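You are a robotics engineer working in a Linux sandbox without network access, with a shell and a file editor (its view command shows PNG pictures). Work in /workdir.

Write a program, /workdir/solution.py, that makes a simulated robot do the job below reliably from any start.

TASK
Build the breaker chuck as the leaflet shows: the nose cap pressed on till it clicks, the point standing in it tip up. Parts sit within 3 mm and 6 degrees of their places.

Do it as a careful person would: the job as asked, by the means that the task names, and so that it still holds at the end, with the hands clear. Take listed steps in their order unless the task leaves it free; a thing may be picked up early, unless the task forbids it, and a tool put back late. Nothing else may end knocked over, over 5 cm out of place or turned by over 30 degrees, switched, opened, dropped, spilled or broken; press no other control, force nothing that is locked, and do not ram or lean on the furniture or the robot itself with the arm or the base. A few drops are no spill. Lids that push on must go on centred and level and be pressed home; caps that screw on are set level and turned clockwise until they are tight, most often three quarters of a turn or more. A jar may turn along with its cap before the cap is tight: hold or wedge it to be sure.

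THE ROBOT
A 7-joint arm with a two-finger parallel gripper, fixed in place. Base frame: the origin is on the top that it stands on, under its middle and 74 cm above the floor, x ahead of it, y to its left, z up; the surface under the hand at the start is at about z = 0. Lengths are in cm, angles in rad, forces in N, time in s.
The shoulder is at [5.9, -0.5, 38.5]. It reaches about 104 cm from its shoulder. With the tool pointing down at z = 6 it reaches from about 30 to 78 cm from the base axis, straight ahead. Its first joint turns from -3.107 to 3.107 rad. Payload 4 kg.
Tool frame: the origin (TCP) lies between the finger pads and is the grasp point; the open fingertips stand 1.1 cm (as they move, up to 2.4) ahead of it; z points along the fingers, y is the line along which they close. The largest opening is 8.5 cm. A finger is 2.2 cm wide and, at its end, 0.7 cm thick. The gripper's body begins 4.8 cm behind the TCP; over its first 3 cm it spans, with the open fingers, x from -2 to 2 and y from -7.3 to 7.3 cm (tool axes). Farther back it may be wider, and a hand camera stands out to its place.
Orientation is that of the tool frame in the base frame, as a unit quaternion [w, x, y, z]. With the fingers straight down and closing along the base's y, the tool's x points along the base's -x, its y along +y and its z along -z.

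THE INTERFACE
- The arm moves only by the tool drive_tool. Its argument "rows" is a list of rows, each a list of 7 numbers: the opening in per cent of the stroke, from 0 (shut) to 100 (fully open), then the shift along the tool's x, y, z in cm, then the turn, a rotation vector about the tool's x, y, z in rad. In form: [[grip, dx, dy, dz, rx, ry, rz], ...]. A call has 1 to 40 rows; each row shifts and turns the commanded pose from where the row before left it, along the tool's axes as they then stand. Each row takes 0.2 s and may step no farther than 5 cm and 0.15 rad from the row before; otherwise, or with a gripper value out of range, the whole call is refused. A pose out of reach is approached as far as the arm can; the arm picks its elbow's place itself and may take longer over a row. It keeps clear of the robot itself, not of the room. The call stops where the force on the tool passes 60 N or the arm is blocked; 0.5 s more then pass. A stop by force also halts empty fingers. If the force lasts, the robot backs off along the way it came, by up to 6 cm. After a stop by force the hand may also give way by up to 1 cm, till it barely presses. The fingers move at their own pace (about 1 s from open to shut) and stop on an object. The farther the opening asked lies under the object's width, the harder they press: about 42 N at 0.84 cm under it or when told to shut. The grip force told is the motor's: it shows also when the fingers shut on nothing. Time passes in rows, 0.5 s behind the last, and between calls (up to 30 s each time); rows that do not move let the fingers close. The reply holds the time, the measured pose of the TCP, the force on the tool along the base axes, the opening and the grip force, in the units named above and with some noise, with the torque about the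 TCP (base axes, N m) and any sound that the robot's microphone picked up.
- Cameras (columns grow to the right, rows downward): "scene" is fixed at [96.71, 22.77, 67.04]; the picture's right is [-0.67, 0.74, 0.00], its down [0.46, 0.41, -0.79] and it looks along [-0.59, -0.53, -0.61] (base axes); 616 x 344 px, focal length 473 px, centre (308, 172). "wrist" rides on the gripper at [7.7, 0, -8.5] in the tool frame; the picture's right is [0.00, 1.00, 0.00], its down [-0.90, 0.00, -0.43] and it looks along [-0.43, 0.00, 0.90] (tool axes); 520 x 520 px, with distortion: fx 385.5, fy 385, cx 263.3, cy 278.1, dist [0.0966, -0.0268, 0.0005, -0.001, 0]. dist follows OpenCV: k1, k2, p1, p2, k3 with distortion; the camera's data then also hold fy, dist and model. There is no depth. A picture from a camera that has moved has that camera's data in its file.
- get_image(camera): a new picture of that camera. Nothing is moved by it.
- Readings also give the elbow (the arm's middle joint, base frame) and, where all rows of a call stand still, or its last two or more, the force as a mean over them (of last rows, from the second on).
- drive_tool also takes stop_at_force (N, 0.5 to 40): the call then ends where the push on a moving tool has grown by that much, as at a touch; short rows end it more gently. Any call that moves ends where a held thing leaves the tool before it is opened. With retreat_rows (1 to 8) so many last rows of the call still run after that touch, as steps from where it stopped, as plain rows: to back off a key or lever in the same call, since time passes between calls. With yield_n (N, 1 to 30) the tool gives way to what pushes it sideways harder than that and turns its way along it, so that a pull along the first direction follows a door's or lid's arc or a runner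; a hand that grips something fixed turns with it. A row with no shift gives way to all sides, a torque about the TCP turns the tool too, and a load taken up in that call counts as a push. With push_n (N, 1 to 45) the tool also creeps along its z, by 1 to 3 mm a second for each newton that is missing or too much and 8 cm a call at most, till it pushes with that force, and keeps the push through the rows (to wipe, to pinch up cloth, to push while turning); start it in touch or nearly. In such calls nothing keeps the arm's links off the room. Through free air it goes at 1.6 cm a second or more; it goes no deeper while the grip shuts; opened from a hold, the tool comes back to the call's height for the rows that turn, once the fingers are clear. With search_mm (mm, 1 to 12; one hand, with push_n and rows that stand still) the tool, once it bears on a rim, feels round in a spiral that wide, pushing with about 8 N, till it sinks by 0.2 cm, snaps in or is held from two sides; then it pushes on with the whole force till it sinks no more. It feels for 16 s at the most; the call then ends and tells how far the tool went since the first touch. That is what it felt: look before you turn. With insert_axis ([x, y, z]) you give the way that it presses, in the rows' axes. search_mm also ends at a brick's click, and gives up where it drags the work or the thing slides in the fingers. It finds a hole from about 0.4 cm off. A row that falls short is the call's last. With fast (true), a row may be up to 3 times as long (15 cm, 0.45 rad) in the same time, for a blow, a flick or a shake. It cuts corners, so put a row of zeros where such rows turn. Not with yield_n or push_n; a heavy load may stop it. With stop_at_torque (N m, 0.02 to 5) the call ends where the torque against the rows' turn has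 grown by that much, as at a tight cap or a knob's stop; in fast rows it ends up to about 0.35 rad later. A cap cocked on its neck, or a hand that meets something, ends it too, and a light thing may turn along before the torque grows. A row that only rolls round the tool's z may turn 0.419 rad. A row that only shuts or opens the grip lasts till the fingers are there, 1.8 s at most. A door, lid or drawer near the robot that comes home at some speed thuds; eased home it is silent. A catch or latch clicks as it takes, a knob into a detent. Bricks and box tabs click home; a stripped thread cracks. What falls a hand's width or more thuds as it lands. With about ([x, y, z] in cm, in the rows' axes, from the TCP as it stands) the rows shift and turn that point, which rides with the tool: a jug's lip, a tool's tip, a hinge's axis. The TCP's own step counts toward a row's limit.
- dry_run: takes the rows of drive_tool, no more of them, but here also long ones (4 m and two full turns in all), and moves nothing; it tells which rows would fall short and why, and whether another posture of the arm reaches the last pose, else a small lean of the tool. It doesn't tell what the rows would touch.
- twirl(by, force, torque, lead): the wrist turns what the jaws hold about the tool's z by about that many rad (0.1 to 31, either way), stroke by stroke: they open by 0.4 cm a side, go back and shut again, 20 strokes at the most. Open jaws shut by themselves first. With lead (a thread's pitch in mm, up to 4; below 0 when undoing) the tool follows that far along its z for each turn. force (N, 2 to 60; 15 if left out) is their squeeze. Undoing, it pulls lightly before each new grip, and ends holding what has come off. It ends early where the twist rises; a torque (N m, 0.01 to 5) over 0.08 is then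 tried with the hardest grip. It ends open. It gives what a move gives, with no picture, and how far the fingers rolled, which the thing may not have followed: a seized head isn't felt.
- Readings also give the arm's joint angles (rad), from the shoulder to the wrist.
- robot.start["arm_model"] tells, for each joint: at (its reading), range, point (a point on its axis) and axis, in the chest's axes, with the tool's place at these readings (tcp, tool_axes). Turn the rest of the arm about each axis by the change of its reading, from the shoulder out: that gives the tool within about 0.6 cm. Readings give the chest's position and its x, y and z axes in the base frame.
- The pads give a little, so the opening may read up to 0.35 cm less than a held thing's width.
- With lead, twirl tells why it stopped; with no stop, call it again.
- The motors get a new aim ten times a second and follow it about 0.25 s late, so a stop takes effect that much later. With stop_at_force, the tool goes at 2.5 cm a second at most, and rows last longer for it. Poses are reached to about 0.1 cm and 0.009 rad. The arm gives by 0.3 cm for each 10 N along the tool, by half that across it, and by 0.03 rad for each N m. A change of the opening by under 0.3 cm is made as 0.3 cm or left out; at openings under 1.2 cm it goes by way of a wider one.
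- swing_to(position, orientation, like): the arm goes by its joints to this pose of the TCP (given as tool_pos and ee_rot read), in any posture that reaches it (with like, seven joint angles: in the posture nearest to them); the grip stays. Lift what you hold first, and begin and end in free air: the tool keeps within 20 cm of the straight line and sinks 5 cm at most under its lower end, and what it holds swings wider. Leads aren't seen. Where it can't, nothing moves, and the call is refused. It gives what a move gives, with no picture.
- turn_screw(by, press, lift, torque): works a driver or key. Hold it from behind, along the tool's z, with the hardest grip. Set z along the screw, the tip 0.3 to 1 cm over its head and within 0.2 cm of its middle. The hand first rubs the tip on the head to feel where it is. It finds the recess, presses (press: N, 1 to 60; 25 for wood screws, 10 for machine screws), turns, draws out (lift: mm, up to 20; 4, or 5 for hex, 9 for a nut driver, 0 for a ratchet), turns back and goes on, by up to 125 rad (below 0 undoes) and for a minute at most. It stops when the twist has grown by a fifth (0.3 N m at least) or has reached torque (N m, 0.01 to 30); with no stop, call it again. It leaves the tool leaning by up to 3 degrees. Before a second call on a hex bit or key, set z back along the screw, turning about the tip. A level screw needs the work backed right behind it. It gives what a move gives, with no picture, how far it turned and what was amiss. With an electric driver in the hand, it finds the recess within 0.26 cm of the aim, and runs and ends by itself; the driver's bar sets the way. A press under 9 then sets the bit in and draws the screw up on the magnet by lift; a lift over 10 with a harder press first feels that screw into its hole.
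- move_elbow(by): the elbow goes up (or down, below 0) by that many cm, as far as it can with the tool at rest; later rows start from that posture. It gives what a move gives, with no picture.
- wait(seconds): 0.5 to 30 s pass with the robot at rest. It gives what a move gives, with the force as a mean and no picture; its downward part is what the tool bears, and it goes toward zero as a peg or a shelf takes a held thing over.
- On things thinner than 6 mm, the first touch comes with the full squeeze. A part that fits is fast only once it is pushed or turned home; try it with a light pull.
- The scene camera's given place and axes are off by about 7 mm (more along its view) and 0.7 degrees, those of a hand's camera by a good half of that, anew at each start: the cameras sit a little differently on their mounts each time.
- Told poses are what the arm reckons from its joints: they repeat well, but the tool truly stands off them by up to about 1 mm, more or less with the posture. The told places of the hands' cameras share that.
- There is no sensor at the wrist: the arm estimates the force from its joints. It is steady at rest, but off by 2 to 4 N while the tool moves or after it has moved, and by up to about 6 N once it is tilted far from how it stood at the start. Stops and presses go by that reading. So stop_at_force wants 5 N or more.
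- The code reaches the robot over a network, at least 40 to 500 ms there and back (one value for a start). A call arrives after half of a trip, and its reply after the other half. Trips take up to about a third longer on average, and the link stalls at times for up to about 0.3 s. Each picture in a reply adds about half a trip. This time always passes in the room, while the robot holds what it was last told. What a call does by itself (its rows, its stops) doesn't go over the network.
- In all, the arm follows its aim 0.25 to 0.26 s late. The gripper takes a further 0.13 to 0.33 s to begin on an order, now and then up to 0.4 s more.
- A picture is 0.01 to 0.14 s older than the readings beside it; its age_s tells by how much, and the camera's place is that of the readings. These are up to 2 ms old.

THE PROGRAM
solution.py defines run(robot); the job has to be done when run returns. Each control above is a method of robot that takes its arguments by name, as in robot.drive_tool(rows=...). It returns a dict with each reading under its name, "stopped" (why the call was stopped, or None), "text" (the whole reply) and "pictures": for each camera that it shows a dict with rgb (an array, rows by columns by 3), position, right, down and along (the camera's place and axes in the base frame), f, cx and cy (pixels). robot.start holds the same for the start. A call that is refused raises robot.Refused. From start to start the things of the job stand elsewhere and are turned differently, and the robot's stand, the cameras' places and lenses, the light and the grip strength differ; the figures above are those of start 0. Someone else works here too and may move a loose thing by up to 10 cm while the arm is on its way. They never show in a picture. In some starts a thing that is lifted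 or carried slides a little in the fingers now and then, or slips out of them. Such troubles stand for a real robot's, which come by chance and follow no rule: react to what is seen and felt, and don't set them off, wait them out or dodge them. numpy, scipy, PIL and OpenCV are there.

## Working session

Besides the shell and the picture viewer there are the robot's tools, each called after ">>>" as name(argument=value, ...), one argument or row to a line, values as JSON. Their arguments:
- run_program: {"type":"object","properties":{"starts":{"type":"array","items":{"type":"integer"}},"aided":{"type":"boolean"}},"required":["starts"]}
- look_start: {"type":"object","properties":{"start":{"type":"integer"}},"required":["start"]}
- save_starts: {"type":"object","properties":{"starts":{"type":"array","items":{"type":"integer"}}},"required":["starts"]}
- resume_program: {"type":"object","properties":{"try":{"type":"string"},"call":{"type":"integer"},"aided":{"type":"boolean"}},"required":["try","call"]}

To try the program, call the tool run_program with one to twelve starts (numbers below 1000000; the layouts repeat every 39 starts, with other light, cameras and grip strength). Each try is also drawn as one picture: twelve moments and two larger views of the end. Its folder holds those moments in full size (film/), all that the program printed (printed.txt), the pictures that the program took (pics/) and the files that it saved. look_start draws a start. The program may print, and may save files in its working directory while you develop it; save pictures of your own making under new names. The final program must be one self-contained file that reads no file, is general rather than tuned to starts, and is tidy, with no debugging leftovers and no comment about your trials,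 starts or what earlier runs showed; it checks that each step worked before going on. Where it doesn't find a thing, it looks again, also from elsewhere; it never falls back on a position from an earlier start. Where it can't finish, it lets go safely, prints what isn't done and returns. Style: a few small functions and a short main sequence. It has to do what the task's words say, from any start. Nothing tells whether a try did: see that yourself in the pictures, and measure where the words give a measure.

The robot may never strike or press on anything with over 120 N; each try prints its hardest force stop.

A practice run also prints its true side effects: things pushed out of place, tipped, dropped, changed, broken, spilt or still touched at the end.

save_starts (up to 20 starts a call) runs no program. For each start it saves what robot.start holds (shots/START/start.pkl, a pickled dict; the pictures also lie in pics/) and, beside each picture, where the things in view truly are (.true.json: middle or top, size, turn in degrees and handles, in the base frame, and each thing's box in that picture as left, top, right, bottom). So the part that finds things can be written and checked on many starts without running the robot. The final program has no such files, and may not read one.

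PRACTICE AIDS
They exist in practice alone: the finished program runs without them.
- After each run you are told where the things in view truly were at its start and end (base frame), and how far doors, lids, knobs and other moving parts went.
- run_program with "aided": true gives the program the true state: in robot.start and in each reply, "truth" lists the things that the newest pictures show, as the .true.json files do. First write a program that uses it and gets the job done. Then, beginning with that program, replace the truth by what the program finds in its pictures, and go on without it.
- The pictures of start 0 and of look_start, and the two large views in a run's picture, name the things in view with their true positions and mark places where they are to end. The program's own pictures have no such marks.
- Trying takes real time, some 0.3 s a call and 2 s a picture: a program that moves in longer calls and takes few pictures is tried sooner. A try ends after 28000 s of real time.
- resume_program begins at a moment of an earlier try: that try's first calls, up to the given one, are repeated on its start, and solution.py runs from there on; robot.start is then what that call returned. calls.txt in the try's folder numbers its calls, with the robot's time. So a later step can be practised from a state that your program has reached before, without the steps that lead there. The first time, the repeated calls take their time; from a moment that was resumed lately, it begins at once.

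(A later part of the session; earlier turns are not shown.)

```bash
cd /workdir && cat src/40_hand.py src/50_arm.py src/60_survey.py
```

```text
# ---------------------------------------------------------------- the hand and the arm's geometry

STROKE = 8.5
CAMERA = pose([7.68, 0, -8.48], -0.4443 * Y) @ pose(turn=np.pi / 2 * Z)     # in the tool's frame


def fingertip(opening):
    """How far the fingertips stand ahead of the TCP."""
    return np.sqrt(5.75 ** 2 - (opening / 2 - 0.55) ** 2) - 3.3


def tool_turn(yaw, tilt):
    """Fingers down with the camera towards `yaw`; a positive tilt leans the fingers that way."""
    return pose(turn=yaw * Z) @ pose(turn=np.pi * X) @ pose(turn=tilt * Y)


def finger_shape(opening):
    """The fingers as the wrist camera sees them."""
    y, z = opening / 2, fingertip(opening)
    pad = [(1.15, y, z), (1.15, y + 0.8, z), (1.15, y, z - 3.8), (1.15, y + 2.2, z - 3.8)]
    link = [(1.5, y, z - 3.8), (1.5, y + 3, z - 3.8), (2, y + 5, -6), (2, min(y, 1), -7)]
    return Shape("fingers", [Hull(np.array(p) * [sx, sy, 1] for p in piece for sx in (1, -1))
                             for piece in (pad, link) for sy in (1, -1)])


def hand_balls(opening):
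    """Balls that fill the hand: centre, radius and the room wanted round each."""
    y, z = opening / 2, fingertip(opening)
    half = [(x, y + 0.35, z - back, 0.35, 1) for x in (-0.75, 0, 0.75) for back in (0.35, 1.1, 2)]
    half += [(x, y + 0.8, z - 3, 0.8, 1) for x in (-0.35, 0.35)]
    half += [(0, y + 1.5, z - 4.6, 1.5, 2), (0, 5.3, -6.8, 2, 3), (0, 2.6, -6.8, 2, 1), (6.5, 3, -16, 3, 3)]
    middle = [(0, 0, -6.8, 2, 0.5), (0, 0, -10, 4, 3), (8.3, 0, -9.8, 2.4, 3), (5, 0, -12.5, 2.8, 3),
              (-3.4, 0, -11, 2.8, 3)] + [(0, 0, back, 4.8, 3) for back in (-15, -20, -25, -31)]
    return np.vstack([half, np.array(half) * [1, -1, 1, 1, 1], middle])


class Kinematics:
    """The arm's joints; all methods take stacks of postures or poses."""

    def __init__(self, start):
        model, chest = start["arm_model"], pose(start["chest position"], np.array(start["chest axes"]).T)
        self.at, self.limits = np.array(model["at"]), np.array(model["range"])
        self.points, self.axes = apply(chest, model["point"]), unit(np.array(model["axis"]) @ chest[:3, :3].T)
        turn = Rotation.from_matrix(np.array(model["tool_axes"]).T).as_matrix()
        self.tool = chest @ pose(model["tcp"], turn)
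        self.foot = self.points[0] * [1, 1, 0]
        self.upper, self.fore, self.hand = (np.linalg.norm(b - a) for a, b in (
            self.points[[1, 3]], self.points[[3, 5]], (self.points[5], self.tool[:3, 3])))

    def forward(self, q):
        """The tool poses, and a point on and the axis of each joint."""
        T, points, axes = np.tile(np.eye(4), (len(q), 1, 1)), [], []
        for point, axis, angles in zip(self.points, self.axes, (q - self.at).T):
            points.append(T[:, :3, :3] @ point + T[:, :3, 3])
            axes.append(T[:, :3, :3] @ axis)
            T = T @ pose(point) @ poses(np.outer(angles, np.r_[0, 0, 0, axis])) @ pose(-point)
        return T @ self.tool, np.stack(points, 1), np.stack(axes, 1)

    def solve(self, T):
        """Elbow-up postures for these tool poses; NaN where one is out of reach."""
        wrist = T[:, :3, 3] - self.hand * T[:, :3, 2]
        way = wrist - self.foot - self.points[1, 2] * Z
        q, free = np.zeros((len(T), 7)), [0, 1, 3]
        bend = ((way ** 2).sum(1) - self.upper ** 2 - self.fore ** 2) / (2 * self.upper * self.fore)
        q[:, 0], q[:, 3] = heading(way.T), np.arccos(np.clip(bend, -0.9, 0.99))
        q[:, 1] = np.arccos(unit(way)[:, 2]) - q[:, 3] * self.fore / (self.upper + self.fore)
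        for _ in range(4):
            _, points, axes = self.forward(q)
            J = np.cross(axes[:, free], points[:, 5:6] - points[:, free])
            miss = (wrist - points[:, 5])[..., None]
            q[:, free] += np.linalg.solve(J @ J.swapaxes(1, 2) + np.eye(3), J @ miss)[..., 0].clip(-0.3, 0.3)
        straight, points, _ = self.forward(q)
        M = T[:, :3, :3].swapaxes(1, 2) @ straight[:, :3, :3]
        side = np.where(M[:, 2, 0] > 0.25 * np.abs(M[:, 2, 1]), -1, 1)
        q[:, 4] = np.arctan2(side * M[:, 2, 1], -side * M[:, 2, 0])
        q[:, 5] = side * np.arccos(M[:, 2, 2].clip(-1, 1))
        q[:, 6] = np.arctan2(side * M[:, 1, 2], side * M[:, 0, 2])
        q[np.linalg.norm(wrist - points[:, 5], axis=1) > 0.2] = np.nan
        return q

    def strain(self, q):
        """A cost for postures near a joint's limit, a stretched elbow or a straight wrist."""
        room = np.minimum(q - self.limits[:, 0], self.limits[:, 1] - q)
        room[:, 3] = np.minimum(room[:, 3], q[:, 3] - 0.12)
        cost = 3 * (np.maximum(1 - room / 0.45, 0) ** 2).sum(1) + np.maximum(1 - np.abs(q[:, 5]) / 0.3, 0)
        return np.where((room > 0.07).all(1), cost + 0.1 * np.abs(q[:, 4]) + 0.1 * np.abs(q[:, 6]), np.inf)

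    def crowding(self, q, balls, obstacles):
        """A cost for how near the hand's balls and the forearm come to the (shape, pose) obstacles."""
        T, points, _ = self.forward(np.nan_to_num(q))
        forearm = np.linspace(points[:, 3], points[:, 5], 5, endpoint=False).swapaxes(0, 1)
        centres = np.concatenate([placed(balls[:, [0, 1, 2] * 2], T)[..., :3], forearm], axis=1)
        radius, wanted = np.vstack([balls[:, 3:], [(5, 4)] * 5]).T
        gaps = [np.where(wanted > 1, centres[..., 2] - 1, 10 * centres[..., 2] - 3) - radius]
        gaps += [shape.distance(apply(inv(P), centres)) - radius for shape, P in obstacles]
        least = (np.array(gaps) / wanted).min(-1)
        return np.where(least.min(0) > 0, 4 * (np.maximum(1 - least, 0) ** 2).sum(0), np.inf)

    def cost(self, T, rises, balls, obstacles, posture=None):
        """The cost of each tool pose with those at these heights above it, and of getting there from the posture."""
        costs = []
        for rise in rises:
            q = self.solve(pose(rise * Z) @ T)
            cost = self.strain(q)
            able = np.isfinite(cost)
            if able.any():
                cost[able] += self.crowding(q[able], balls, obstacles)
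                cost[able] += 0 if posture is None else 0.15 * np.abs(q[able] - posture).sum(1)
            costs.append(cost)
        return np.max(costs, axis=0)


# ---------------------------------------------------------------- moving the arm

class Setback(Exception):
    """A step did not work."""


@dataclass
class Held:
    """A part with its grip and its pose in the tool's frame; the camera sees it `bias` away from there."""
    part: Part
    grip: Grip
    pose: np.ndarray
    bias: np.ndarray = field(default_factory=lambda: np.zeros(3))

    def tool_at(self, T):
        """The tool's pose when the part has pose T."""
        return T @ inv(self.pose)

    def balls(self):
        """Balls that fill the part, like those of the hand."""
        width, height = self.part.width, self.part.height
        n = int(np.ceil(height / width))
        centres = apply(self.pose, np.outer((np.arange(n) + 0.5) * height / n, Z))
        return np.c_[centres, np.tile([np.hypot(width, height / n) / 2, 3], (n, 1))]


def obstacles(where, *but):
    """The (shape, pose) pairs that the arm has to keep clear of."""
    things = [(thing, T) for thing, T in where.items() if thing not in but]
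    return things + [(STAND, np.eye(4))] + [(UNSEEN, np.eye(4))] * (LEAFLET not in where)


class Arm:
    """The robot's controls, with the commanded pose (`aim`) and the measured one (`tool`) kept track of."""

    def __init__(self, robot):
        self.robot, self.model = robot, Kinematics(robot.start)
        self.mount, self.opening, self.held, self.heard, self.offsets = CAMERA, STROKE, None, "", []
        self.read(robot.start)

    def read(self, reply, aim=None):
        w, x, y, z = reply["ee_rot"]
        self.tool = pose(reply["tool_pos"], Rotation.from_quat([x, y, z, w]).as_matrix())
        self.joints, self.width = np.array(reply["joint angles"]), reply["grip_width"]
        self.heard += str(reply.get("heard") or "")
        self.aim = self.tool if aim is None or apart(aim, self.tool) > 1.5 else aim
        self.reply = reply  # DEV
        if self.held and "left the tool" in str(reply.get("stopped")):
            raise Setback(f"the {self.held.part.name} slipped in the fingers")

    def row(self, shift=(0, 0, 0), turn=(0, 0, 0)):
        return [float(v) for v in (100 * min(self.opening / STROKE, 1), *shift, *turn)]

    def grip(self, opening):
        self.opening = min(max(opening, 0), STROKE)
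        for _ in range(3):
            reply = self.robot.drive_tool(rows=[self.row()] * 2)
            self.read(reply, self.aim)
            if not reply["stopped"]:
                break

    def let_go(self, opening):
        self.held = None
        self.grip(opening)

    def move(self, goal, step=4.0, force=None):
        """Goes straight to the goal, `step` in each row. False if a touch or a block stopped it."""
        start, way, turn = self.aim, goal[:3, 3] - self.aim[:3, 3], turn_between(self.aim, goal)
        n = int(min(40, 1 + max(np.linalg.norm(way) / step, np.linalg.norm(turn) / 0.08)))
        rows = [self.row(way / n @ (start @ pose(turn=turn * i / n))[:3, :3], turn / n) for i in range(n)]
        reply = self.robot.drive_tool(rows=rows, **({"stop_at_force": force} if force else {}))
        done = 1.0
        if reply["stopped"]:
            done = (np.array(reply["tool_pos"]) - start[:3, 3]) @ way / (way @ way + 1e-9)
        self.read(reply, shifted(start @ pose(turn=done * turn), done * way))
        return not reply["stopped"]

    def rise(self, by, step=4.0):
        if by > 0:
            self.move(shifted(self.aim, by * Z), step)

    def swing(self, posture, goal):
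        x, y, z, w = Rotation.from_matrix(goal[:3, :3]).as_quat().tolist()
        try:
            reply = self.robot.swing_to(position=goal[:3, 3].tolist(), orientation=[w, x, y, z],
                                        like=posture.tolist())
            self.read(reply, goal)
        except self.robot.Refused:
            note("REFUSED", self.joints, posture, level=-1)  # DEV
            self.move(goal, force=15)
        if apart(self.tool, goal) > 1.5 or np.linalg.norm(turn_between(self.tool, goal)) > 0.15:
            raise Setback("the arm was stopped on its way")

    def travel(self, goal, where):
        """Goes to the goal by the joints, lifting the arm at the shoulder as far as the things call for."""
        end, balls = self.model.solve(goal[None])[0], hand_balls(self.width)
        balls = np.vstack([balls, self.held.balls()]) if self.held else balls
        lift, routes = np.array([0, -1, 0, 0, 0, 0.5 * (abs(end[5]) < 1.4), 0]), []
        for a, b in product((0, 0.15, 0.3, 0.5, 0.8), repeat=2):
            stops = np.array([self.joints, self.joints + a * lift, end + b * lift, end])
            stops = stops.clip(*self.model.limits.T)
            path = np.vstack([np.linspace(p, q, n + 1)[1:] for p, q, n in zip(stops, stops[1:], (6, 30, 6))])
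            costs = self.model.crowding(path, balls, obstacles(where))
            routes.append((costs.max() + costs.mean() + 1.5 * (a + b), stops))
        cost, stops = min(routes, key=lambda route: route[0])
        if not np.isfinite(cost + end.sum()):
            raise Setback("there is no free way")
        postures = [q for a, b in zip(stops, stops[1:])
                    for q in np.linspace(a, b, 1 + int(np.ceil(np.abs(b - a).max() / 1.3)))[1:]]
        note("travel", goal[:3, 3], "cost", cost, "lifts", stops[0, 1] - stops[1, 1], stops[3, 1] - stops[2, 1], len(postures), "q", end)  # DEV
        for q in postures[:-1]:
            self.swing(q, self.model.forward(q[None])[0][0])
        self.swing(end, goal)

    def look(self):
        """A wrist picture. The camera's told pose, less its steady offset, is the finest reading of the tool's."""
        view = View(self.robot.get_image(camera="wrist")["pictures"]["wrist"])
        told = view.camera @ inv(CAMERA)
        self.offsets.append(self.tool[:3, 3] - told[:3, 3])
        self.tool = shifted(told, np.median(self.offsets, axis=0))
        view.camera = self.tool @ self.mount
        return view.without([(finger_shape(self.width), self.tool)])

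    def overlook(self):
        return View(self.robot.get_image(camera="scene")["pictures"]["scene"])


# ---------------------------------------------------------------- looking round

YAWS = np.arange(-180, 180, 15) * DEG
SURE, LIKELY = 0.58, 0.45       # merits of a find


def look_at(arm, where, place, distance, slant=0.0, sides=(0.0,)):
    """A wrist picture of the place from about this distance, slanting by this angle to one of these sides."""
    options = np.array(list(product(YAWS, np.arange(-25, 70, 10) * DEG, (1, 1.2))))
    tools = np.array([pose(place) @ tool_turn(a, t) @ pose(-apply(CAMERA, k * distance * Z))
                      for a, t, k in options])
    wanted = np.array([np.cos(slant) * Z + np.sin(slant) * level(side) for side in sides])
    cost = arm.model.cost(tools, [0], hand_balls(STROKE), obstacles(where))
    cost += 12 * (1 - (-(tools @ CAMERA)[:, :3, 2] @ wanted.T).max(1)) + 0.5 * options[:, 1] ** 2 + 3 * options[:, 2]
    if not np.isfinite(cost.min()):
        raise Setback("there is no place to look from")
    note("look", place, options[cost.argmin()] / [DEG, DEG, 1], cost.min() - 3)  # DEV
    if arm.opening < STROKE:
        arm.grip(STROKE)
    arm.travel(tools[cost.argmin()], where)
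    return arm.look()


def flanking(T, turn=0.0):
    """The two directions square to a pose's x axis, turned by this angle."""
    return heading(T[:3, 1]) + turn + np.array([0, np.pi])


def alone(view, where, thing):
    """The view without the robot's stand and all the other things."""
    return view.without([(other, T) for other, T in where.items() if other is not thing] + [(STAND, np.eye(4))], 2)


def find_anywhere(view, where, thing, rests=UPRIGHT):
    near, radius = (where[SPINDLE][:3, 3], 60) if SPINDLE in where else (np.array([40, 10]), 70)
    found = find(alone(view, where, thing), thing, near, radius, rests)
    note("spot", thing.name, found.merit, *([found.pose[:3, 3], lean(found.pose) / DEG] if found.merit else []), level=1)  # DEV
    return Find(found.merit + 0.15 * (thing is SPINDLE), found.pose)


def loose(where):
    """The parts that stand upright on the bench."""
    return [part for part in STEPS if part in where and where[part][2, 3] < 0.1]


def spot(view, where, things):
    """Brings what is known of these upright things up to date with the picture."""
    for thing in things:
        known, clear = thing in where, alone(view, where, thing)
        if not known or in_sight(clear, thing, where[thing]):
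            found = find(clear, thing, where[thing][:3, 3], 6) if known else find_anywhere(view, where, thing)
            note("refresh", thing.name, found.merit, *([found.pose[:3, 3], found.pose[:3, 3] - where[thing][:3, 3], 0] if known and found.merit else []), level=1 if known else 2)  # DEV
            if found.merit > (LIKELY if known and thing is SPINDLE else SURE):
                where[thing] = found.pose


def outlooks(arm, where):
    """Pictures of what is under the hand, then of the whole bench."""
    if SPINDLE in where:
        middle = where[SPINDLE][:3, 3]
        places = [middle + r * level(a * DEG) for r, n in ((14, 3), (36, 7)) for a in np.arange(n) * 360 / n]
    else:
        places = [arm.model.foot + 55 * level(a * DEG) for a in (30, 0, -30, 60, 90, -65)]
    for i, place in enumerate([arm.tool[:3, 3] * [1, 1, 0], *places]):
        with suppress(Setback):
            view = look_at(arm, where, place, 50 if i else 40)
            spot(view, where, loose(where))
            yield view
        if i % 4 == 1:
            yield arm.overlook()


def search(arm, where, thing, rests=UPRIGHT):
    """Looks from place to place until the thing is found and noted. False if it isn't."""
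    found = Find(0.0, None)
    for view in outlooks(arm, where):
        found = better(found, find_anywhere(view, where, thing, rests))
        if found.merit > SURE:
            break
    if found.merit > LIKELY:
        where[thing] = found.pose
    return thing in where


def spindle_in(view, T, span):
    """The spindle's pose as this picture shows it, the pockets' direction included."""
    fits = [fit(view, SPINDLE, T @ pose(turn=a * Z), span) for a in (0, np.pi / 2)]
    return max(fits, key=lambda F: edge_match(view, SPINDLE, F))


def calibrate(arm, where):
    """Measures the spindle from several sides, and with it how the camera sits on the hand."""
    outward, sightings = heading(where[SPINDLE][:3, 3] - arm.model.foot), []
    for side, slant, distance in ((0, 0, 28), (-100, 25, 25), (0, 40, 22), (100, 25, 25)):
        view = look_at(arm, where, where[SPINDLE][:3, 3] + 4 * Z, distance, slant * DEG, [outward + side * DEG])
        T = spindle_in(view, where[SPINDLE], [1.4, 1.4, 0.4, 0.008, 0.008, 0.04])
        note("calib", T[:3, 3], heading(T[:3, 0]) / DEG, edge_match(view, SPINDLE, T))  # DEV
        if edge_match(view, SPINDLE, T) > 0.45:
            sightings.append((view, T, arm.tool))
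    if len(sightings) < 3:
        del where[SPINDLE]
        raise Setback("the spindle can't be measured")
    marks = np.vstack([rectangle(4.5, 4.5, 1.5)[::6, :3], circle(1, TUBE_TOP)[::6, :3], circle(2, 3.6)[::6, :3]])
    first = sightings[0][1]
    flip = [pose(turn=np.pi / 2 * round(turn_between(T, first)[2] / (np.pi / 2)) * Z) for _, T, _ in sightings]
    pixels = [view.project(apply(T @ F, marks)) for (view, T, _), F in zip(sightings, flip)]

    def misses(x):
        for view, _, tool in sightings:
            view.camera = tool @ CAMERA @ pose(x[:3], x[3:6])
        P = apply(pose([x[6], x[7], 0], x[8] * Z), marks)
        found = [view.project(P) - uv for (view, _, _), uv in zip(sightings, pixels)]
        return np.r_[np.ravel(found) / 2, x[:3] / 0.4, x[3:6] / 0.008]

    x = least_squares(misses, np.r_[np.zeros(6), first[:2, 3], heading(first[:3, 0])], x_scale="jac").x
    note("mount", x[:3], x[3:6] / DEG, "spindle", x[6:8], x[8] / DEG, "rms px", 2 * misses(x)[:-6].std())  # DEV
    arm.mount = CAMERA @ pose(x[:3], x[3:6])
    turns = [pose([x[6], x[7], 0], (x[8] + a) * Z) for a in (0, np.pi / 2)]
    where[SPINDLE] = max(turns, key=lambda T: sum(edge_match(view, SPINDLE, T) for view, _, _ in sightings))
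    note("pockets", [sum(edge_match(view, SPINDLE, T) for view, _, _ in sightings) for T in turns])  # DEV


def stock_rack(arm, where):
    """Finds which end of the rack holds the point, and notes the parts that stand in it."""
    for turn in (0, 0.8, -0.8):
        view = look_at(arm, where, where[RACK][:3, 3] + 6 * Z, 38, 25 * DEG, flanking(where[RACK], turn))
        rack = fit(view, RACK, where[RACK], [1.5, 1.5, 0, 0, 0, 0.08])
        ends = [rack @ pose(turn=a * Z) for a in (0, np.pi)]
        merits = [merit(view, POINT, fit(view, POINT, T @ pose(POINT.in_rack), [0.4, 0.4, 0, 0, 0, 0])) for T in ends]
        note("rack ends", merits, edge_match(view, RACK, rack))  # DEV
        if max(merits) > min(merits) + 0.15:
            where[RACK] = ends[np.argmax(merits)]
            where.update({part: where[RACK] @ pose(part.in_rack) for part in STEPS if part.in_rack})
            return
    del where[RACK]
    raise Setback("the point isn't seen in the rack")


def survey(arm, where):
    """Finds everything on the bench and measures the spindle closely."""
    things = [SPINDLE, RACK, LEAFLET, BUFFER, SLEEVE, SPRING, RING, CAP]
    if not where:
        spot(View(arm.robot.start["pictures"]["scene"]), where, things)
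        arm.rise(43 - arm.aim[2, 3])
    for thing in things:
        if thing not in where and not search(arm, where, thing):
            raise Setback(f"the {thing.name} is nowhere to be seen")
        if thing is SPINDLE:
            spot(look_at(arm, where, where[SPINDLE][:3, 3], 55), where, things)
        if thing is LEAFLET:
            stock_rack(arm, where)
    calibrate(arm, where)
```

```bash
cd /workdir && cat src/70_job.py; cat dev/build.py dev/ed.py dev/x5.py
```

```text
# ---------------------------------------------------------------- choosing a grasp

ABOVE = 8.0     # height from which the hand looks at a part before it takes it
RELEASE = 1.5   # how far over a part's width the fingers open to let it go


def grasp_pose(grip, tilt):
    """The tool's pose in the part's frame, with the camera towards x."""
    corner = 1.1 * (abs(np.cos(tilt)) + abs(np.sin(tilt)))
    pad = (grip.low + corner) * Z - np.sign(tilt) * max(corner - grip.bite, 0) * X
    return pose(pad) @ tool_turn(0, tilt) @ pose([0, grip.offset, 1.1 - fingertip(grip.width)])


def seats(arm, where, part):
    """The poses that the part may have in the chuck, and a cost for each."""
    if part not in ROLLERS:
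        return [(where[SPINDLE] @ pose(part.seat * Z, a * Z), 0) for a in YAWS]
    pockets = [where[SPINDLE] @ pose(turn=a * Z) @ pose([POCKET_X, 0, part.seat]) for a in (0, np.pi)]
    pockets.sort(key=lambda T: -np.linalg.norm(T[:3, 3] - arm.model.foot))
    taken = [where[other] for other in ROLLERS if other is not part and other in where]
    return [(T @ pose(turn=a * Z), 10 * i) for i, T in enumerate(pockets) for a in (0, np.pi)
            if all(apart(T, other) > 2 for other in taken)]


def best_seat(arm, where, held, posture=None):
    """The seat that the hand reaches best with the part held like this, and its cost."""
    part, grip = held.part, held.grip
    if grip.drop is None:
        return None, np.inf
    options, top = seats(arm, where, part), part.entry - part.seat
    cost = arm.model.cost(held.tool_at(np.array([T for T, _ in options])), [grip.drop + 0.1, top + 1, top + 5],
                          hand_balls(grip.width + 0.6), obstacles(where, part), posture)
    cost += [extra for _, extra in options]
    return options[cost.argmin()][0], cost.min()


def plan_grasp(arm, where, part):
    """The best tool pose to take the part, and how it will be held. A hold that can't put it in comes last."""
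    standing, plans = abs(where[part][2, 2]) > 0.5, []
    for grip, end in product(part.grips if standing else part.side_grips, (np.eye(4), part.flip)):
        for tilt in np.array(grip.tilts) * DEG:
            grasp = grasp_pose(grip, tilt)
            tools = np.array([where[part] @ end @ pose(turn=a * Z) @ grasp for a in YAWS])
            tools = tools[(np.abs(tools[:, 2, 1]) < 0.1) & (tools[:, 2, 2] < -0.45)]
            if not len(tools):
                continue
            cost = arm.model.cost(tools, [0, 3, ABOVE], hand_balls(grip.width + grip.spare),
                                  obstacles(where, part), arm.joints)
            if part in ROLLERS and part in racked(where):
                cost += 5 * (1 - np.abs(tools[:, :3, 1] @ where[RACK][:3, 1]))
            if np.isfinite(cost.min()):
                held = Held(part, grip, inv(grasp if part.two_way else end @ grasp))
                onward = min(best_seat(arm, where, held)[1], 30 + 12 * held.pose[2, 2])
                liking = (2 if tilt > 0 or not standing else 6) * abs(tilt - grip.tilts[0] * DEG)
                plans.append((cost.min() + onward + liking * (1 if standing else 0.2), tools[cost.argmin()], held))
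                note("option", tilt / DEG, cost.min(), onward, level=2)  # DEV
    if not plans:
        del where[part]
        raise Setback(f"the fingers can't get at the {part.name}")
    best = min(plans, key=lambda plan: plan[0])  # DEV
    note("plan", part.name, where[part][:3, 3], "lean", lean(where[part]) / DEG, "cost", best[0], "tilt", (np.pi - lean(best[2].pose)) / DEG, "yaw", heading(-np.cross(best[1][:3, 1], Z)) / DEG)  # DEV
    return min(plans, key=lambda plan: plan[0])[1:]


# ---------------------------------------------------------------- taking a part

def racked(where):
    return [part for part in STEPS
            if part.in_rack and part in where and apart(where[part], where[RACK] @ pose(part.in_rack)) < 0.1]


def locate(view, where, part):
    """Measures the part anew in a close picture; forgets it if it isn't there."""
    stock = racked(where)
    spot(view, where, [other for other in loose(where) if other is not part])
    if part in stock:
        where[RACK] = fit(view.without([(p, where[p]) for p in stock]), RACK, where[RACK], [1.2, 1.2, 0, 0, 0, 0.06])
        where.update({p: where[RACK] @ pose(p.in_rack) for p in stock})
        note("rack", where[RACK][:3, 3], edge_match(view, RACK, where[RACK]), "part", edge_match(view, part, where[part]))  # DEV
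        if edge_match(view, part, where[part]) < 0.2:
            del where[part]
        return
    T = where.pop(part)
    rests = sorted(part.rests, key=lambda rest: abs(lean(rest) - lean(T)))
    found = find(alone(view, where, part), part, apply(T, part.height / 2 * Z), 13, rests)
    note("close", part.name, found.merit, *([found.pose[:3, 3], lean(found.pose) / DEG] if found.merit else []))  # DEV
    if found.merit > LIKELY:
        where[part] = found.pose


def hover(arm, where, part):
    """Brings the open hand over the part. Returns the tool's pose for the grasp, and how it will hold."""
    measured = False
    for _ in range(6):
        if part not in where and not search(arm, where, part, part.rests):
            # the next try looks at the one place that the search leaves out
            where[part] = where[RACK] @ pose(part.in_rack) if part.in_rack else where[SPINDLE] @ pose(part.seat * Z)
            raise Setback(f"the {part.name} is nowhere to be seen")
        tool, held = plan_grasp(arm, where, part)
        opening, over = min(held.grip.width + held.grip.spare, STROKE), shifted(tool, ABOVE * Z)
        if arm.opening != opening:
            arm.grip(opening)
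        if measured and apart(over, arm.aim) < 1 and np.linalg.norm(turn_between(over, arm.aim)) < 0.3:
            return tool, held
        arm.travel(over, where)
        locate(arm.look(), where, part)
        measured = part in where
    raise Setback(f"the {part.name} can't be pinned down")


def sight_between_fingers(arm, where, held):
    """Makes sure that the part is still there, and learns how far along its line of sight the camera errs."""
    view, part = arm.look(), held.part
    T = arm.tool @ held.pose
    ray = unit(apply(T, part.height * Z) - view.eye)
    pivot = pose(T[:3, 3], Rotation.align_vectors([ray, arm.tool[:3, 1]], [Z, Y], [1e3, 1])[0].as_matrix())
    F = fit(view, part, T, [0.2, 0.3, 0.4, 0, 0, 0], pivot)
    note("between", (F[:3, 3] - T[:3, 3]) @ pivot[:3, :3], edge_match(view, part, F), truth(arm, part))  # DEV
    if edge_match(view, part, F) < 0.2:
        del where[part]
        raise Setback(f"the {part.name} isn't between the fingers")
    held.bias = (F[:3, 3] - T[:3, 3]) @ ray * ray @ arm.tool[:3, :3]


def take(arm, where, part):
    """Grips the part and lifts it."""
    tool, held = hover(arm, where, part)
    arm.move(shifted(tool, (ABOVE - 1) * Z))
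    reached = arm.move(shifted(tool, 1.5 * Z), 0.5, force=10) and arm.move(tool, 0.25, force=8)
    if not reached and arm.tool[2, 3] > tool[2, 3] + 0.2:
        raise Setback(f"the fingers met something at the {part.name}")
    if not part.in_rack:
        sight_between_fingers(arm, where, held)
    arm.grip(held.grip.width - held.grip.squeeze)
    note("gripped", arm.width, arm.reply["grip_force"], "off", (inv(tool) @ arm.tool)[:3, 3])  # DEV
    if arm.width < held.grip.width - 0.5 and held.grip.squeeze == 1:
        del where[part]
        raise Setback(f"the fingers missed the {part.name}")
    arm.held = held
    arm.rise(3, 0.6)
    arm.rise(ABOVE - 3, 2)
    watch(arm)
    del where[part]


def watch(arm):
    """Makes sure that the part is in the hand, and follows it if it has slid or turned. Returns the picture."""
    view, held = arm.look(), arm.held
    part, grip = held.part, held.grip
    flat = min(arm.width / part.width, 1) if part in (BUFFER, CAP) and not grip.offset else 1
    shape = copy(part)
    shape.edges = [edge * np.tile([1, flat, 1], 2) for edge in part.edges]
    T, y = arm.tool @ shifted(held.pose, held.bias), arm.tool[:3, 1]
    pivot = pose(apply(arm.tool, (fingertip(grip.width) - 1.1) * Z),
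                 Rotation.align_vectors([y, T[:3, 2]], [Y, Z])[0].as_matrix())
    play = np.array([0.07, 0.06, 0.04, 0.003, 0.01, 0]) + 0.04 * bool(grip.offset) * np.r_[0, 0, 0, 1, 1, 0]
    slips = [(0, 0), (0.07, [0, 0, 1.6, 0, 0, 0])] + [(0.15, [0.25, 0, 0.3, 0, 0.21, 0])] * (not part.in_rack)
    fits = [(doubt, fit(view, shape, T, play + slip, pivot)) for doubt, slip in slips]
    found = max((Find(edge_match(view, shape, F) - doubt, F) for doubt, F in fits), key=lambda f: f.merit)
    record("hand", part=part.name, hold=held.pose, bias=held.bias, tool=arm.tool, mount=arm.mount, width=arm.width)  # DEV
    D = inv(pivot) @ found.pose @ inv(T) @ pivot  # DEV
    note("in hand", D[:3, 3], turn_between(np.eye(4), D)[1] / DEG, [edge_match(view, shape, F) for _, F in fits], "w", arm.width, arm.reply["grip_force"], truth(arm, part), "SLID" * int(found.pose is not fits[0][1]))  # DEV
    if (found.merit < 0.25) if grip.squeeze < 1 else (arm.width < grip.width - 0.5):
        arm.held = None
    if not arm.held or found.merit < 0.15:
        raise Setback(f"the {part.name} isn't where it should be in the hand")
    held.pose = shifted(inv(arm.tool) @ found.pose, -held.bias)
    return view


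def free_places(arm, where):
    """Handy spots on the bench with room round them, the best first."""
    spots = np.array([arm.model.foot + r * level(a * DEG) for r in (45, 52, 59, 66) for a in range(-60, 91, 6)])
    room = np.min([shape.distance(apply(inv(T), spots + Z)) for shape, T in obstacles(where)], axis=0)
    far = np.linalg.norm(spots - where[SPINDLE][:3, 3], axis=1)
    return spots[np.argsort(far + 5 * np.maximum(12 - room, 0))[:6]]


def set_down(arm, where):
    """Puts the held part back in the rack or on a free spot of the bench: upright if the hand can, else on its side."""
    where.pop(arm.held.part, None)
    held, spots = arm.held, free_places(arm, where)
    part, opening = held.part, held.grip.width + RELEASE
    lying = min(part.rests, key=lambda rest: abs(rest[2, 2]))
    rests = [(spot, np.eye(4), 0) for spot in ([apply(where[RACK], part.in_rack)] if part.in_rack else spots)]
    rests += [(spot, lying @ pose(turn=a * Z), 20) for spot in spots for a in (0, np.pi)]
    places = np.array([pose(spot, a * Z) @ rest for spot, rest, _ in rests for a in YAWS])
    cost = arm.model.cost(held.tool_at(places), [0.2, 3, ABOVE], hand_balls(opening), obstacles(where), arm.joints)
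    cost += np.repeat([extra + 0.1 * i for i, (_, _, extra) in enumerate(rests)], len(YAWS))
    cost += 2 * (places[:, :3, 2] * unit(places[:, :3, 3] - arm.model.foot)).sum(1)
    if not np.isfinite(cost.min()):
        raise Setback(f"there is no room to put the {part.name} down")
    place = places[cost.argmin()]
    note("set down", place[:3, 3], lean(place) / DEG, cost.min())  # DEV
    arm.travel(shifted(held.tool_at(place), 6 * Z), where)
    arm.move(shifted(held.tool_at(place), -0.05 * Z), 0.15, force=7)
    arm.let_go(opening)
    where[part] = place
    arm.rise(ABOVE + part.height - held.grip.low, 2)


# ---------------------------------------------------------------- putting it in

def line_up(arm, where, seat):
    """Brings the held part just over its rim. Returns the tool's pose for the seat."""
    held = arm.held
    over = (held.part.entry - held.part.seat + 0.6) * Z
    tool = held.tool_at(seat)
    for _ in range(3):
        arm.move(shifted(tool, over), 1.0, force=10)
        view = watch(arm)
        hidden = [(part, T) for part, T in {**where, held.part: arm.tool @ held.pose}.items() if part in STEPS]
        spindle = fit(view.without(hidden, rim=3), SPINDLE, where[SPINDLE], [0.1, 0.1, 0.05, 0.002, 0.002, 0.002])
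        place = apply(spindle @ inv(where[SPINDLE]), seat[:3, 3] + over) - over
        tool = held.tool_at(pose(place, seat[:3, :3]))
        note("line up", place + over - (arm.tool @ held.pose)[:3, 3], "spindle", spindle[:3, 3] - where[SPINDLE][:3, 3], "aim off", arm.tool[:3, 3] - arm.aim[:3, 3], turn_between(arm.aim, arm.tool) / DEG)  # DEV
        if apart(shifted(tool, over), arm.aim) < 0.35:
            arm.move(shifted(tool, over), 0.2)
            return tool
    raise Setback(f"the {held.part.name} can't be lined up")


def push_home(arm, tool):
    """Goes down to the tool pose unless something bears. Returns how far short of it the tool ends."""
    for force in (7, 10):
        through = arm.move(shifted(tool, -0.1 * Z), 0.2, force=force)
        note("push", arm.tool[:3, 3] - tool[:3, 3], arm.reply["ft_force"], arm.width, through)  # DEV
        if through or arm.tool[2, 3] - tool[2, 3] < 0.15:
            break
    return arm.tool[2, 3] - tool[2, 3]


def put_in(arm, where, seat):
    """Carries the held part to its seat, lowers it in and lets go. A roller comes in from the side."""
    held = arm.held
    part, grip = held.part, held.grip
    over = (part.entry - part.seat + 0.6) * Z
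    aside = (seat[:3, 3] - where[SPINDLE][:3, 3]) * [1, 1, 0] / POCKET_X
    arm.travel(shifted(held.tool_at(seat), over + aside + (9.5 if part in ROLLERS else 3.5) * Z), where)
    watch(arm)
    where[part] = seat
    if part in ROLLERS and not arm.move(shifted(held.tool_at(seat), over + aside + Z), force=12):
        raise Setback("the hand met something at the spindle")
    well_in = np.clip(0.7 * (part.entry - part.seat - grip.drop), 0.3, 2)
    if not any(push_home(arm, shifted(line_up(arm, where, seat), grip.drop * Z)) < short
               for short in (0.3, well_in, well_in)):
        raise Setback(f"the {part.name} doesn't go in")
    arm.let_go(grip.width + RELEASE)
    arm.move(shifted(arm.aim, 2 * Z + 0.7 * aside), 0.7)
    arm.rise(max(TUBE_TOP + 1, part.seat + part.height) + 3 - arm.aim[2, 3] + fingertip(arm.width))


def shows_seated(view, where, part, seat):
    """Whether the picture shows the part's upper edges at this seat, and no better higher up."""
    shape = copy(part)
    shape.edges = [edge for edge in part.edges if edge[0, 2] > 0.3]
    shape.distance = lambda P: np.minimum(part.distance(P), SPINDLE.distance(apply(inv(where[SPINDLE]) @ seat, P)))
    shifts = grid([0.1, 0.1, 0.8], [0.05] * 3) + 0.7 * Z
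    support = view.support(placed(seen(view, shape, seat), seat @ poses(np.c_[shifts, 0 * shifts])))
    here, higher = support[shifts[:, 2] < 0.22].max(), support[shifts[:, 2] > 0.42].max()
    note("check", part.name, here, [higher])  # DEV
    return here > max(0.38, higher - 0.05)


def press(arm, where, part, force, turns):
    """Presses a ring down the spindle with both fingertips, once for each of these turns of the hand."""
    opening, clear = 2.0 if part is CAP else 3.1, TUBE_TOP + 1.5 - part.seat
    top = pose(where[SPINDLE][:3, 3] + (part.seat + part.height + fingertip(opening)) * Z)
    arm.grip(opening)
    for turn in turns:
        tools = np.array([top @ tool_turn(a, 0) for a in flanking(where[SPINDLE], turn * DEG)])
        cost = arm.model.cost(tools, [0, clear], hand_balls(opening), obstacles(where, SPINDLE, *STEPS), arm.joints)
        tool = tools[cost.argmin()]
        arm.travel(shifted(tool, (clear + 2) * Z), where)
        arm.move(shifted(tool, clear * Z), 1.0, force=10)
        arm.move(shifted(tool, -0.04 * force * Z), 0.12, force=force)
        note("press", part.name, part.seat + arm.tool[2, 3] - tool[2, 3], arm.reply["ft_force"], arm.width, arm.heard, truth(arm, part))  # DEV
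        arm.move(shifted(tool, (clear + 2) * Z), 1.0)


def is_seated(arm, where, part):
    """Whether the part is seen in its seat, looking aslant from up to three sides. If not, it counts as lost.

    A ring that isn't seen there at once may hang on the tube, and is pressed down from two directions.
    """
    for turn in (0, 0.6, -0.6):
        view = look_at(arm, where, apply(where[part], part.height / 2 * Z), 20 + part.seat + part.height / 2,
                       50 * DEG, flanking(where[SPINDLE], turn))
        record("check", part=part.name, where={k.name: v for k, v in where.items()}, tool=arm.tool, mount=arm.mount, width=arm.width, seat=where[part]); note(truth(arm, part))  # DEV
        if shows_seated(view, where, part, where[part]):
            return True
        if turn == 0 and not part.in_rack:
            press(arm, where, part, 12, (0, 90))
    del where[part]
    return False


def press_cap(arm, where):
    """Presses the cap on until it clicks."""
    for force, turn in ((22, 0), (30, 90), (38, 45)):
        press(arm, where, CAP, force, [turn])
        if "snap" in arm.heard or "click" in arm.heard:
            return
    raise Setback("the nose cap doesn't click")


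# ---------------------------------------------------------------- the job

def back_off(arm, where):
    """After a setback: finds out whether the hand still holds anything, and lifts it into free air."""
    with suppress(Setback):
        if arm.held:
            watch(arm)
    lowest = arm.aim @ (arm.held.pose if arm.held else pose(fingertip(arm.width) * Z))
    with suppress(Setback):
        arm.rise(TUBE_TOP + 4 - lowest[2, 3], 1.5)


def persist(arm, where, step, *what):
    """Does a step, anew after each setback."""
    for tries_left in reversed(range(6)):
        try:
            return step(arm, where, *what)
        except Setback as setback:
            note("SETBACK", setback, *[truth(arm, p) for p in what], level=-1)  # DEV
            state(arm, where, "setback " + " ".join(p.name for p in what))  # DEV
            back_off(arm, where)
            if not tries_left:
                raise


def install(arm, where, part):
    """Gets the part into its seat from wherever it is, by way of the bench if it needs another grip."""
    for _ in range(5):
        if arm.held:
            set_down(arm, where)
        at_spindle = part in where and np.linalg.norm((where[part] - where[SPINDLE])[:2, 3]) < 3
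        if at_spindle and is_seated(arm, where, part):
            return
        state(arm, where, part.name)  # DEV
        take(arm, where, part)
        seat, cost = best_seat(arm, where, arm.held, arm.joints)
        if np.isfinite(cost):
            put_in(arm, where, seat)
    raise Setback(f"the {part.name} won't stay in its seat")


def run(robot):
    arm, where, to_do = Arm(robot), {}, list(STEPS)
    try:
        persist(arm, where, survey)
        while to_do:
            arm.heard = ""
            persist(arm, where, install, to_do[0])
            if to_do[0] is CAP:
                persist(arm, where, press_cap)
            to_do.pop(0)
        print("The chuck is built.")
    except (Setback, robot.Refused) as setback:
        print(f"Stopped: {setback}. Not done: {', '.join(part.name for part in to_do)}.")
        if arm.held:
            with suppress(Setback):
                set_down(arm, where)
    arm.rise(5)
"""build.py [final] | build.py EXPERIMENT.py RUN_DIR CALL"""
import glob, sys, pickle, re
src = ''.join(open(f).read() for f in sorted(glob.glob('/workdir/src/*.py')))
if 'final' in sys.argv: src = ''.join(l for l in src.splitlines(True) if '# DEV' not in l)
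else:
    tail = open('/workdir/dev/devtail.py').read()
    if len(sys.argv) > 1:
        exp = open(sys.argv[1]).read()
        if len(sys.argv) > 2:
            d, n = sys.argv[2], int(sys.argv[3]); s = int(re.search(r'start(\d+)', d).group(1))
            start = {k: v for k, v in pickle.load(open(f'/workdir/shots/{s}/start.pkl', 'rb')).items() if k != 'pictures'}
            st = [r for r in pickle.load(open(d + '/records.pkl', 'rb')) if r['n'] <= n and r['kind'] == 'state'][-1]
            if st['n'] != n: st = dict(st, n=n); st.pop('reply')
            exp = f'RESUME = {pickle.dumps((start, st))!r}\n' + exp
        tail = tail.replace('#EXPERIMENT', exp)
    src += tail
open('/workdir/solution.py', 'w').write(src); compile(src, 'solution.py', 'exec'); print(len(src.splitlines()), 'lines')
def sub(f, a, b):
    import glob
    f = glob.glob(f'/workdir/src/{f}*')[0]
    s = open(f).read(); assert s.count(a) == 1, (f, s.count(a), a); open(f, 'w').write(s.replace(a, b))
def swap(f, name, text):
    """replace a top-level def"""
    import glob, re
    f = glob.glob(f'/workdir/src/{f}*')[0]
    s = open(f).read(); m = re.search(rf'^def {name}\(.*?(?=\n\n\n|\Z)', s, re.S | re.M); assert m, name
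    open(f, 'w').write(s[:m.start()] + text.strip('\n') + ('\n' if m.end() == len(s) else '') + s[m.end():])
MODES = {}
def run(robot):
    arm, where = Arm(robot), {}
    persist(arm, where, survey); state(arm, where, 'surveyed')
    rng = np.random.default_rng(int(abs(robot.start['tool_pos'][0]) * 1000 + robot.start['pictures']['wrist']['rgb'].mean() * 100))
    for part in STEPS:
        arm.heard = ''
        mode = 'natural' if part.in_rack else rng.choice(['none', 'lying', 'flip'], p=[.4, .4, .2])
        if part.two_way and mode == 'flip': mode = 'lying'
        if part is BUFFER: mode = rng.choice(['none', 'natural'])
        grips = part.grips
        try:
            if mode == 'natural':
                take(arm, where, part)
                way = unit((where[SPINDLE] - arm.tool)[:3, 3] * [1, 1, 0])
                arm.move(shifted(arm.aim, way * rng.uniform(4, 8) + rng.uniform(0, 3) * Z))
            elif mode != 'none':
                part.grips = [replace(grips[0], tilts=(60, 52))]
                take(arm, where, part); held = arm.held
                p = free_places(arm, where)[rng.integers(6)]
                for ang in ((90,) if mode == 'lying' else (150, 135, 125)):
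                    places = np.array([pose(p + h * Z, a * Z) @ pose(turn=ang * DEG * Y) for a in YAWS for h in (3.4, 5, 8, 11)])
                    cost = arm.model.cost(held.tool_at(places), [0, 4], hand_balls(held.grip.width + 2), obstacles(where)) + places[:, 2, 3]
                    if np.isfinite(cost.min()): break
                arm.travel(held.tool_at(places[cost.argmin()]), where)
            if mode != 'none':
                arm.let_go(arm.held.grip.width + 2); arm.rise(5); arm.look()
                note('DROPPED', part.name, mode, truth(arm, part)[:34], level=-1)
        except Setback as why:
            note('test setback', why, level=-1); back_off(arm, where)
        part.grips = grips
        state(arm, where, 'dropped ' + part.name)
        try:
            persist(arm, where, install, part)
            if part is CAP: persist(arm, where, press_cap)
        except Setback as why:
            note('FAILED', why, level=-1)
            if arm.held: set_down(arm, where)
            if part not in ROLLERS: break
            where.pop(part, None)
```

```bash
cd /workdir && cat dev/devtail.py dev/common.py dev/stats.py dev/pv.py; python dev/build.py final; ls runs | tail -30; df -h . | tail -1
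```

```text
np.set_printoptions(precision=2, suppress=True, linewidth=250)
_N = [0]; _LOG = []; ECHO = False
def note(*a, level=0):
    s = ' '.join(str(round(float(x), 2) if isinstance(x, (float, np.floating)) else np.array(x) if isinstance(x, list) and x and isinstance(x[0], (float, np.floating)) else x) for x in a)
    if level <= 1: _LOG.append(f'[{_N[0]}] {s}')
    if level < 0 or ECHO and level < 1: print(f'[{_N[0]}] {s}', flush=True)
_T = [[]]; _R = []
def record(kind, **kw): _R.append(dict(kind=kind, n=_N[0], truth=_T[0], **kw))
def state(arm, where, label):
    record('state', label=label, where={k.name: v.copy() for k, v in where.items()}, mount=arm.mount, opening=arm.opening, aim=arm.aim, tool=arm.tool, width=arm.width, reply={k: v for k, v in arm.reply.items() if k not in ('pictures', 'truth')})
def truth(arm, part):
    key = {'point': 'breaker point'}.get(part.name, ' '.join(part.name.split()[-2:]))
    ts = [t for t in _T[0] if key in t['name']]
    if not ts: return ''
    t = min(ts, key=lambda t: np.linalg.norm(np.array(t['centre']) - arm.tool[:3, 3]))
    return f"TRUE {t['centre']} tilt {t['tilt']} in tool {apply(inv(arm.tool), t['centre'])}"
class _Spy:
    def __init__(s, r): s.r = r; s.start = r.start; s.Refused = r.Refused
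    def __getattr__(s, k):
        def f(**kw):
            o = getattr(s.r, k)(**kw); _N[0] += 1
            if 'truth' in o: _T[0] = o['truth']
            if o.get('heard'): note('HEARD', o['heard'])
            if o.get('stopped'): note('STOP', o['stopped'][:110], level=1)
            return o
        return f
def resumed(robot):
    import pickle
    start, st = pickle.loads(RESUME)
    _N[0] = st['n']; robot.start = start
    arm = Arm(robot); arm.mount, arm.opening = st['mount'], st.get('opening', st['width'])
    arm.read(st['reply'], st['aim']) if 'reply' in st else arm.read(robot.wait(seconds=.5))
    things = {t.name: t for t in [SPINDLE, RACK, LEAFLET, *STEPS]}
    return arm, {things[k]: v for k, v in st['where'].items()}, st
#EXPERIMENT
_run = run
def run(robot):
    import traceback, time, pickle
    t = time.process_time()
    try: _run(_Spy(robot))
    except Exception: note(traceback.format_exc(), level=-1)
    pickle.dump(_R, open('records.pkl', 'wb')); open('log.txt', 'w').write('\n'.join(_LOG) + '\n')
    print('calls', _N[0], 'cpu', round(time.process_time() - t))
import pickle, json, glob, sys, time, os
__all__ = ["_load", "L", "pic", "overlay", "sheet", "run_dir", "pics_of", "pickle", "json", "glob", "sys", "time", "os", "np", "cv2"]
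def _load(*pats):
    src = ''.join(open(f).read() for f in sorted(glob.glob('/workdir/src/*.py')) if not pats or os.path.basename(f)[:2] in pats)
    return src
def L(f): return pickle.load(open(f, 'rb'))
def pic(f): return list(L(f)['pictures'].values())[0]
import numpy as np, cv2
def overlay(v, items, sc=3, centre=None, half=None, label=''):
    im = cv2.resize((255 * (v.rgb[:, :, ::-1] / 255) ** .8).astype(np.uint8), None, fx=sc, fy=sc, interpolation=cv2.INTER_CUBIC)
    im[cv2.resize(v.blind, None, fx=sc, fy=sc, interpolation=cv2.INTER_NEAREST) > 0, 2] += 40
    for P in items:
        for u in (v.project(P[:, :3]) + .5) * sc - .5:
            if np.abs(u).max() < 1e4: cv2.circle(im, (int(round(u[0])), int(round(u[1]))), 1, (0, 255, 0), -1)
    if centre is not None:
        h = half; u = (v.project(np.asarray(centre, float)) * sc).astype(int); u = np.clip(u, h, np.array(im.shape[1::-1]) - h)
        im = im[u[1] - h:u[1] + h, u[0] - h:u[0] + h].copy()
    cv2.putText(im, label, (4, 14), 0, .45, (0, 255, 255), 1)
    return im
def sheet(name, ims, n):
    ims = list(ims); H = max(i.shape[0] for i in ims); W = max(i.shape[1] for i in ims)
    ims = [cv2.copyMakeBorder(i, 0, H - i.shape[0], 0, W - i.shape[1], 0) for i in ims]
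    while len(ims) % n: ims.append(np.zeros_like(ims[0]))
    cv2.imwrite('/workdir/view/' + name + '.png', np.vstack([np.hstack(ims[i:i + n]) for i in range(0, len(ims), n)]))
def run_dir(r):
    return r if os.path.isdir(str(r)) else sorted(glob.glob(f'/workdir/runs/{int(r):03d}_*'))[0]
def pics_of(r):
    """call number -> picture dict"""
    d = run_dir(r); calls = [int(l.split()[0]) for l in open(d + '/calls.txt') if 'get_image' in l]
    fs = [f for f in sorted(glob.glob(d + '/pics/*.png'), key=lambda f: int(os.path.basename(f).split('_')[0])) if not os.path.basename(f).startswith('000')]
    if len(fs) != len(calls): print('mismatch', len(fs), len(calls))
    class P(dict):
        def __missing__(s, n):
            f = fs[calls.index(n)]; j = json.load(open(f[:-3] + 'json')); j['rgb'] = cv2.imread(f)[:, :, ::-1].copy(); j['file'] = f
            return j
    p = P(); p.calls = calls
    return p
import re, sys, glob, collections
A = collections.defaultdict(list)
for d in sys.argv[2:]:
    for l in open(d + '/log.txt'):
        m = re.match(r'\[(\d+)\] ' + sys.argv[1] + r' ([a-z ]+) ([-\d.]+) .*\] ([\d.]+)', l)
        if m: A[m.group(2).replace('first ', '').replace('second ', '')].append((float(m.group(3)), 'L' * (float(m.group(4)) > 1)))
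for k, v in A.items(): print(k, ' '.join(f'{a:.2f}{b}' for a, b in sorted(v)))
from common import *
exec(_load())
ims = []
for a in sys.argv[2:]:
    d, ns = a.split(':'); P = pics_of('runs/' + d)
    ims += [overlay(View(P[int(n)]), [], 1, label=f'{d} {n}') for n in ns.split(',')]
sheet('a', ims, int(sys.argv[1]))
1302 lines
015_start18
015_start21
015_start25
015_start29
015_start32
015_start33
015_start35
015_start36
015_start37
015_start9
016_start25
017_start25
018_start37
019_start37
020_start10
020_start11
020_start14
020_start15
020_start17
020_start19
020_start22
020_start23
020_start25
020_start36
020_start37
020_start9
021_start24
021_start26
021_start27
021_start28
/dev/vda        252G  3.8G   78G   5% /
```

```bash
cd /workdir && python dev/build.py && cp -r src src_v4
```

```text
1376 lines
```

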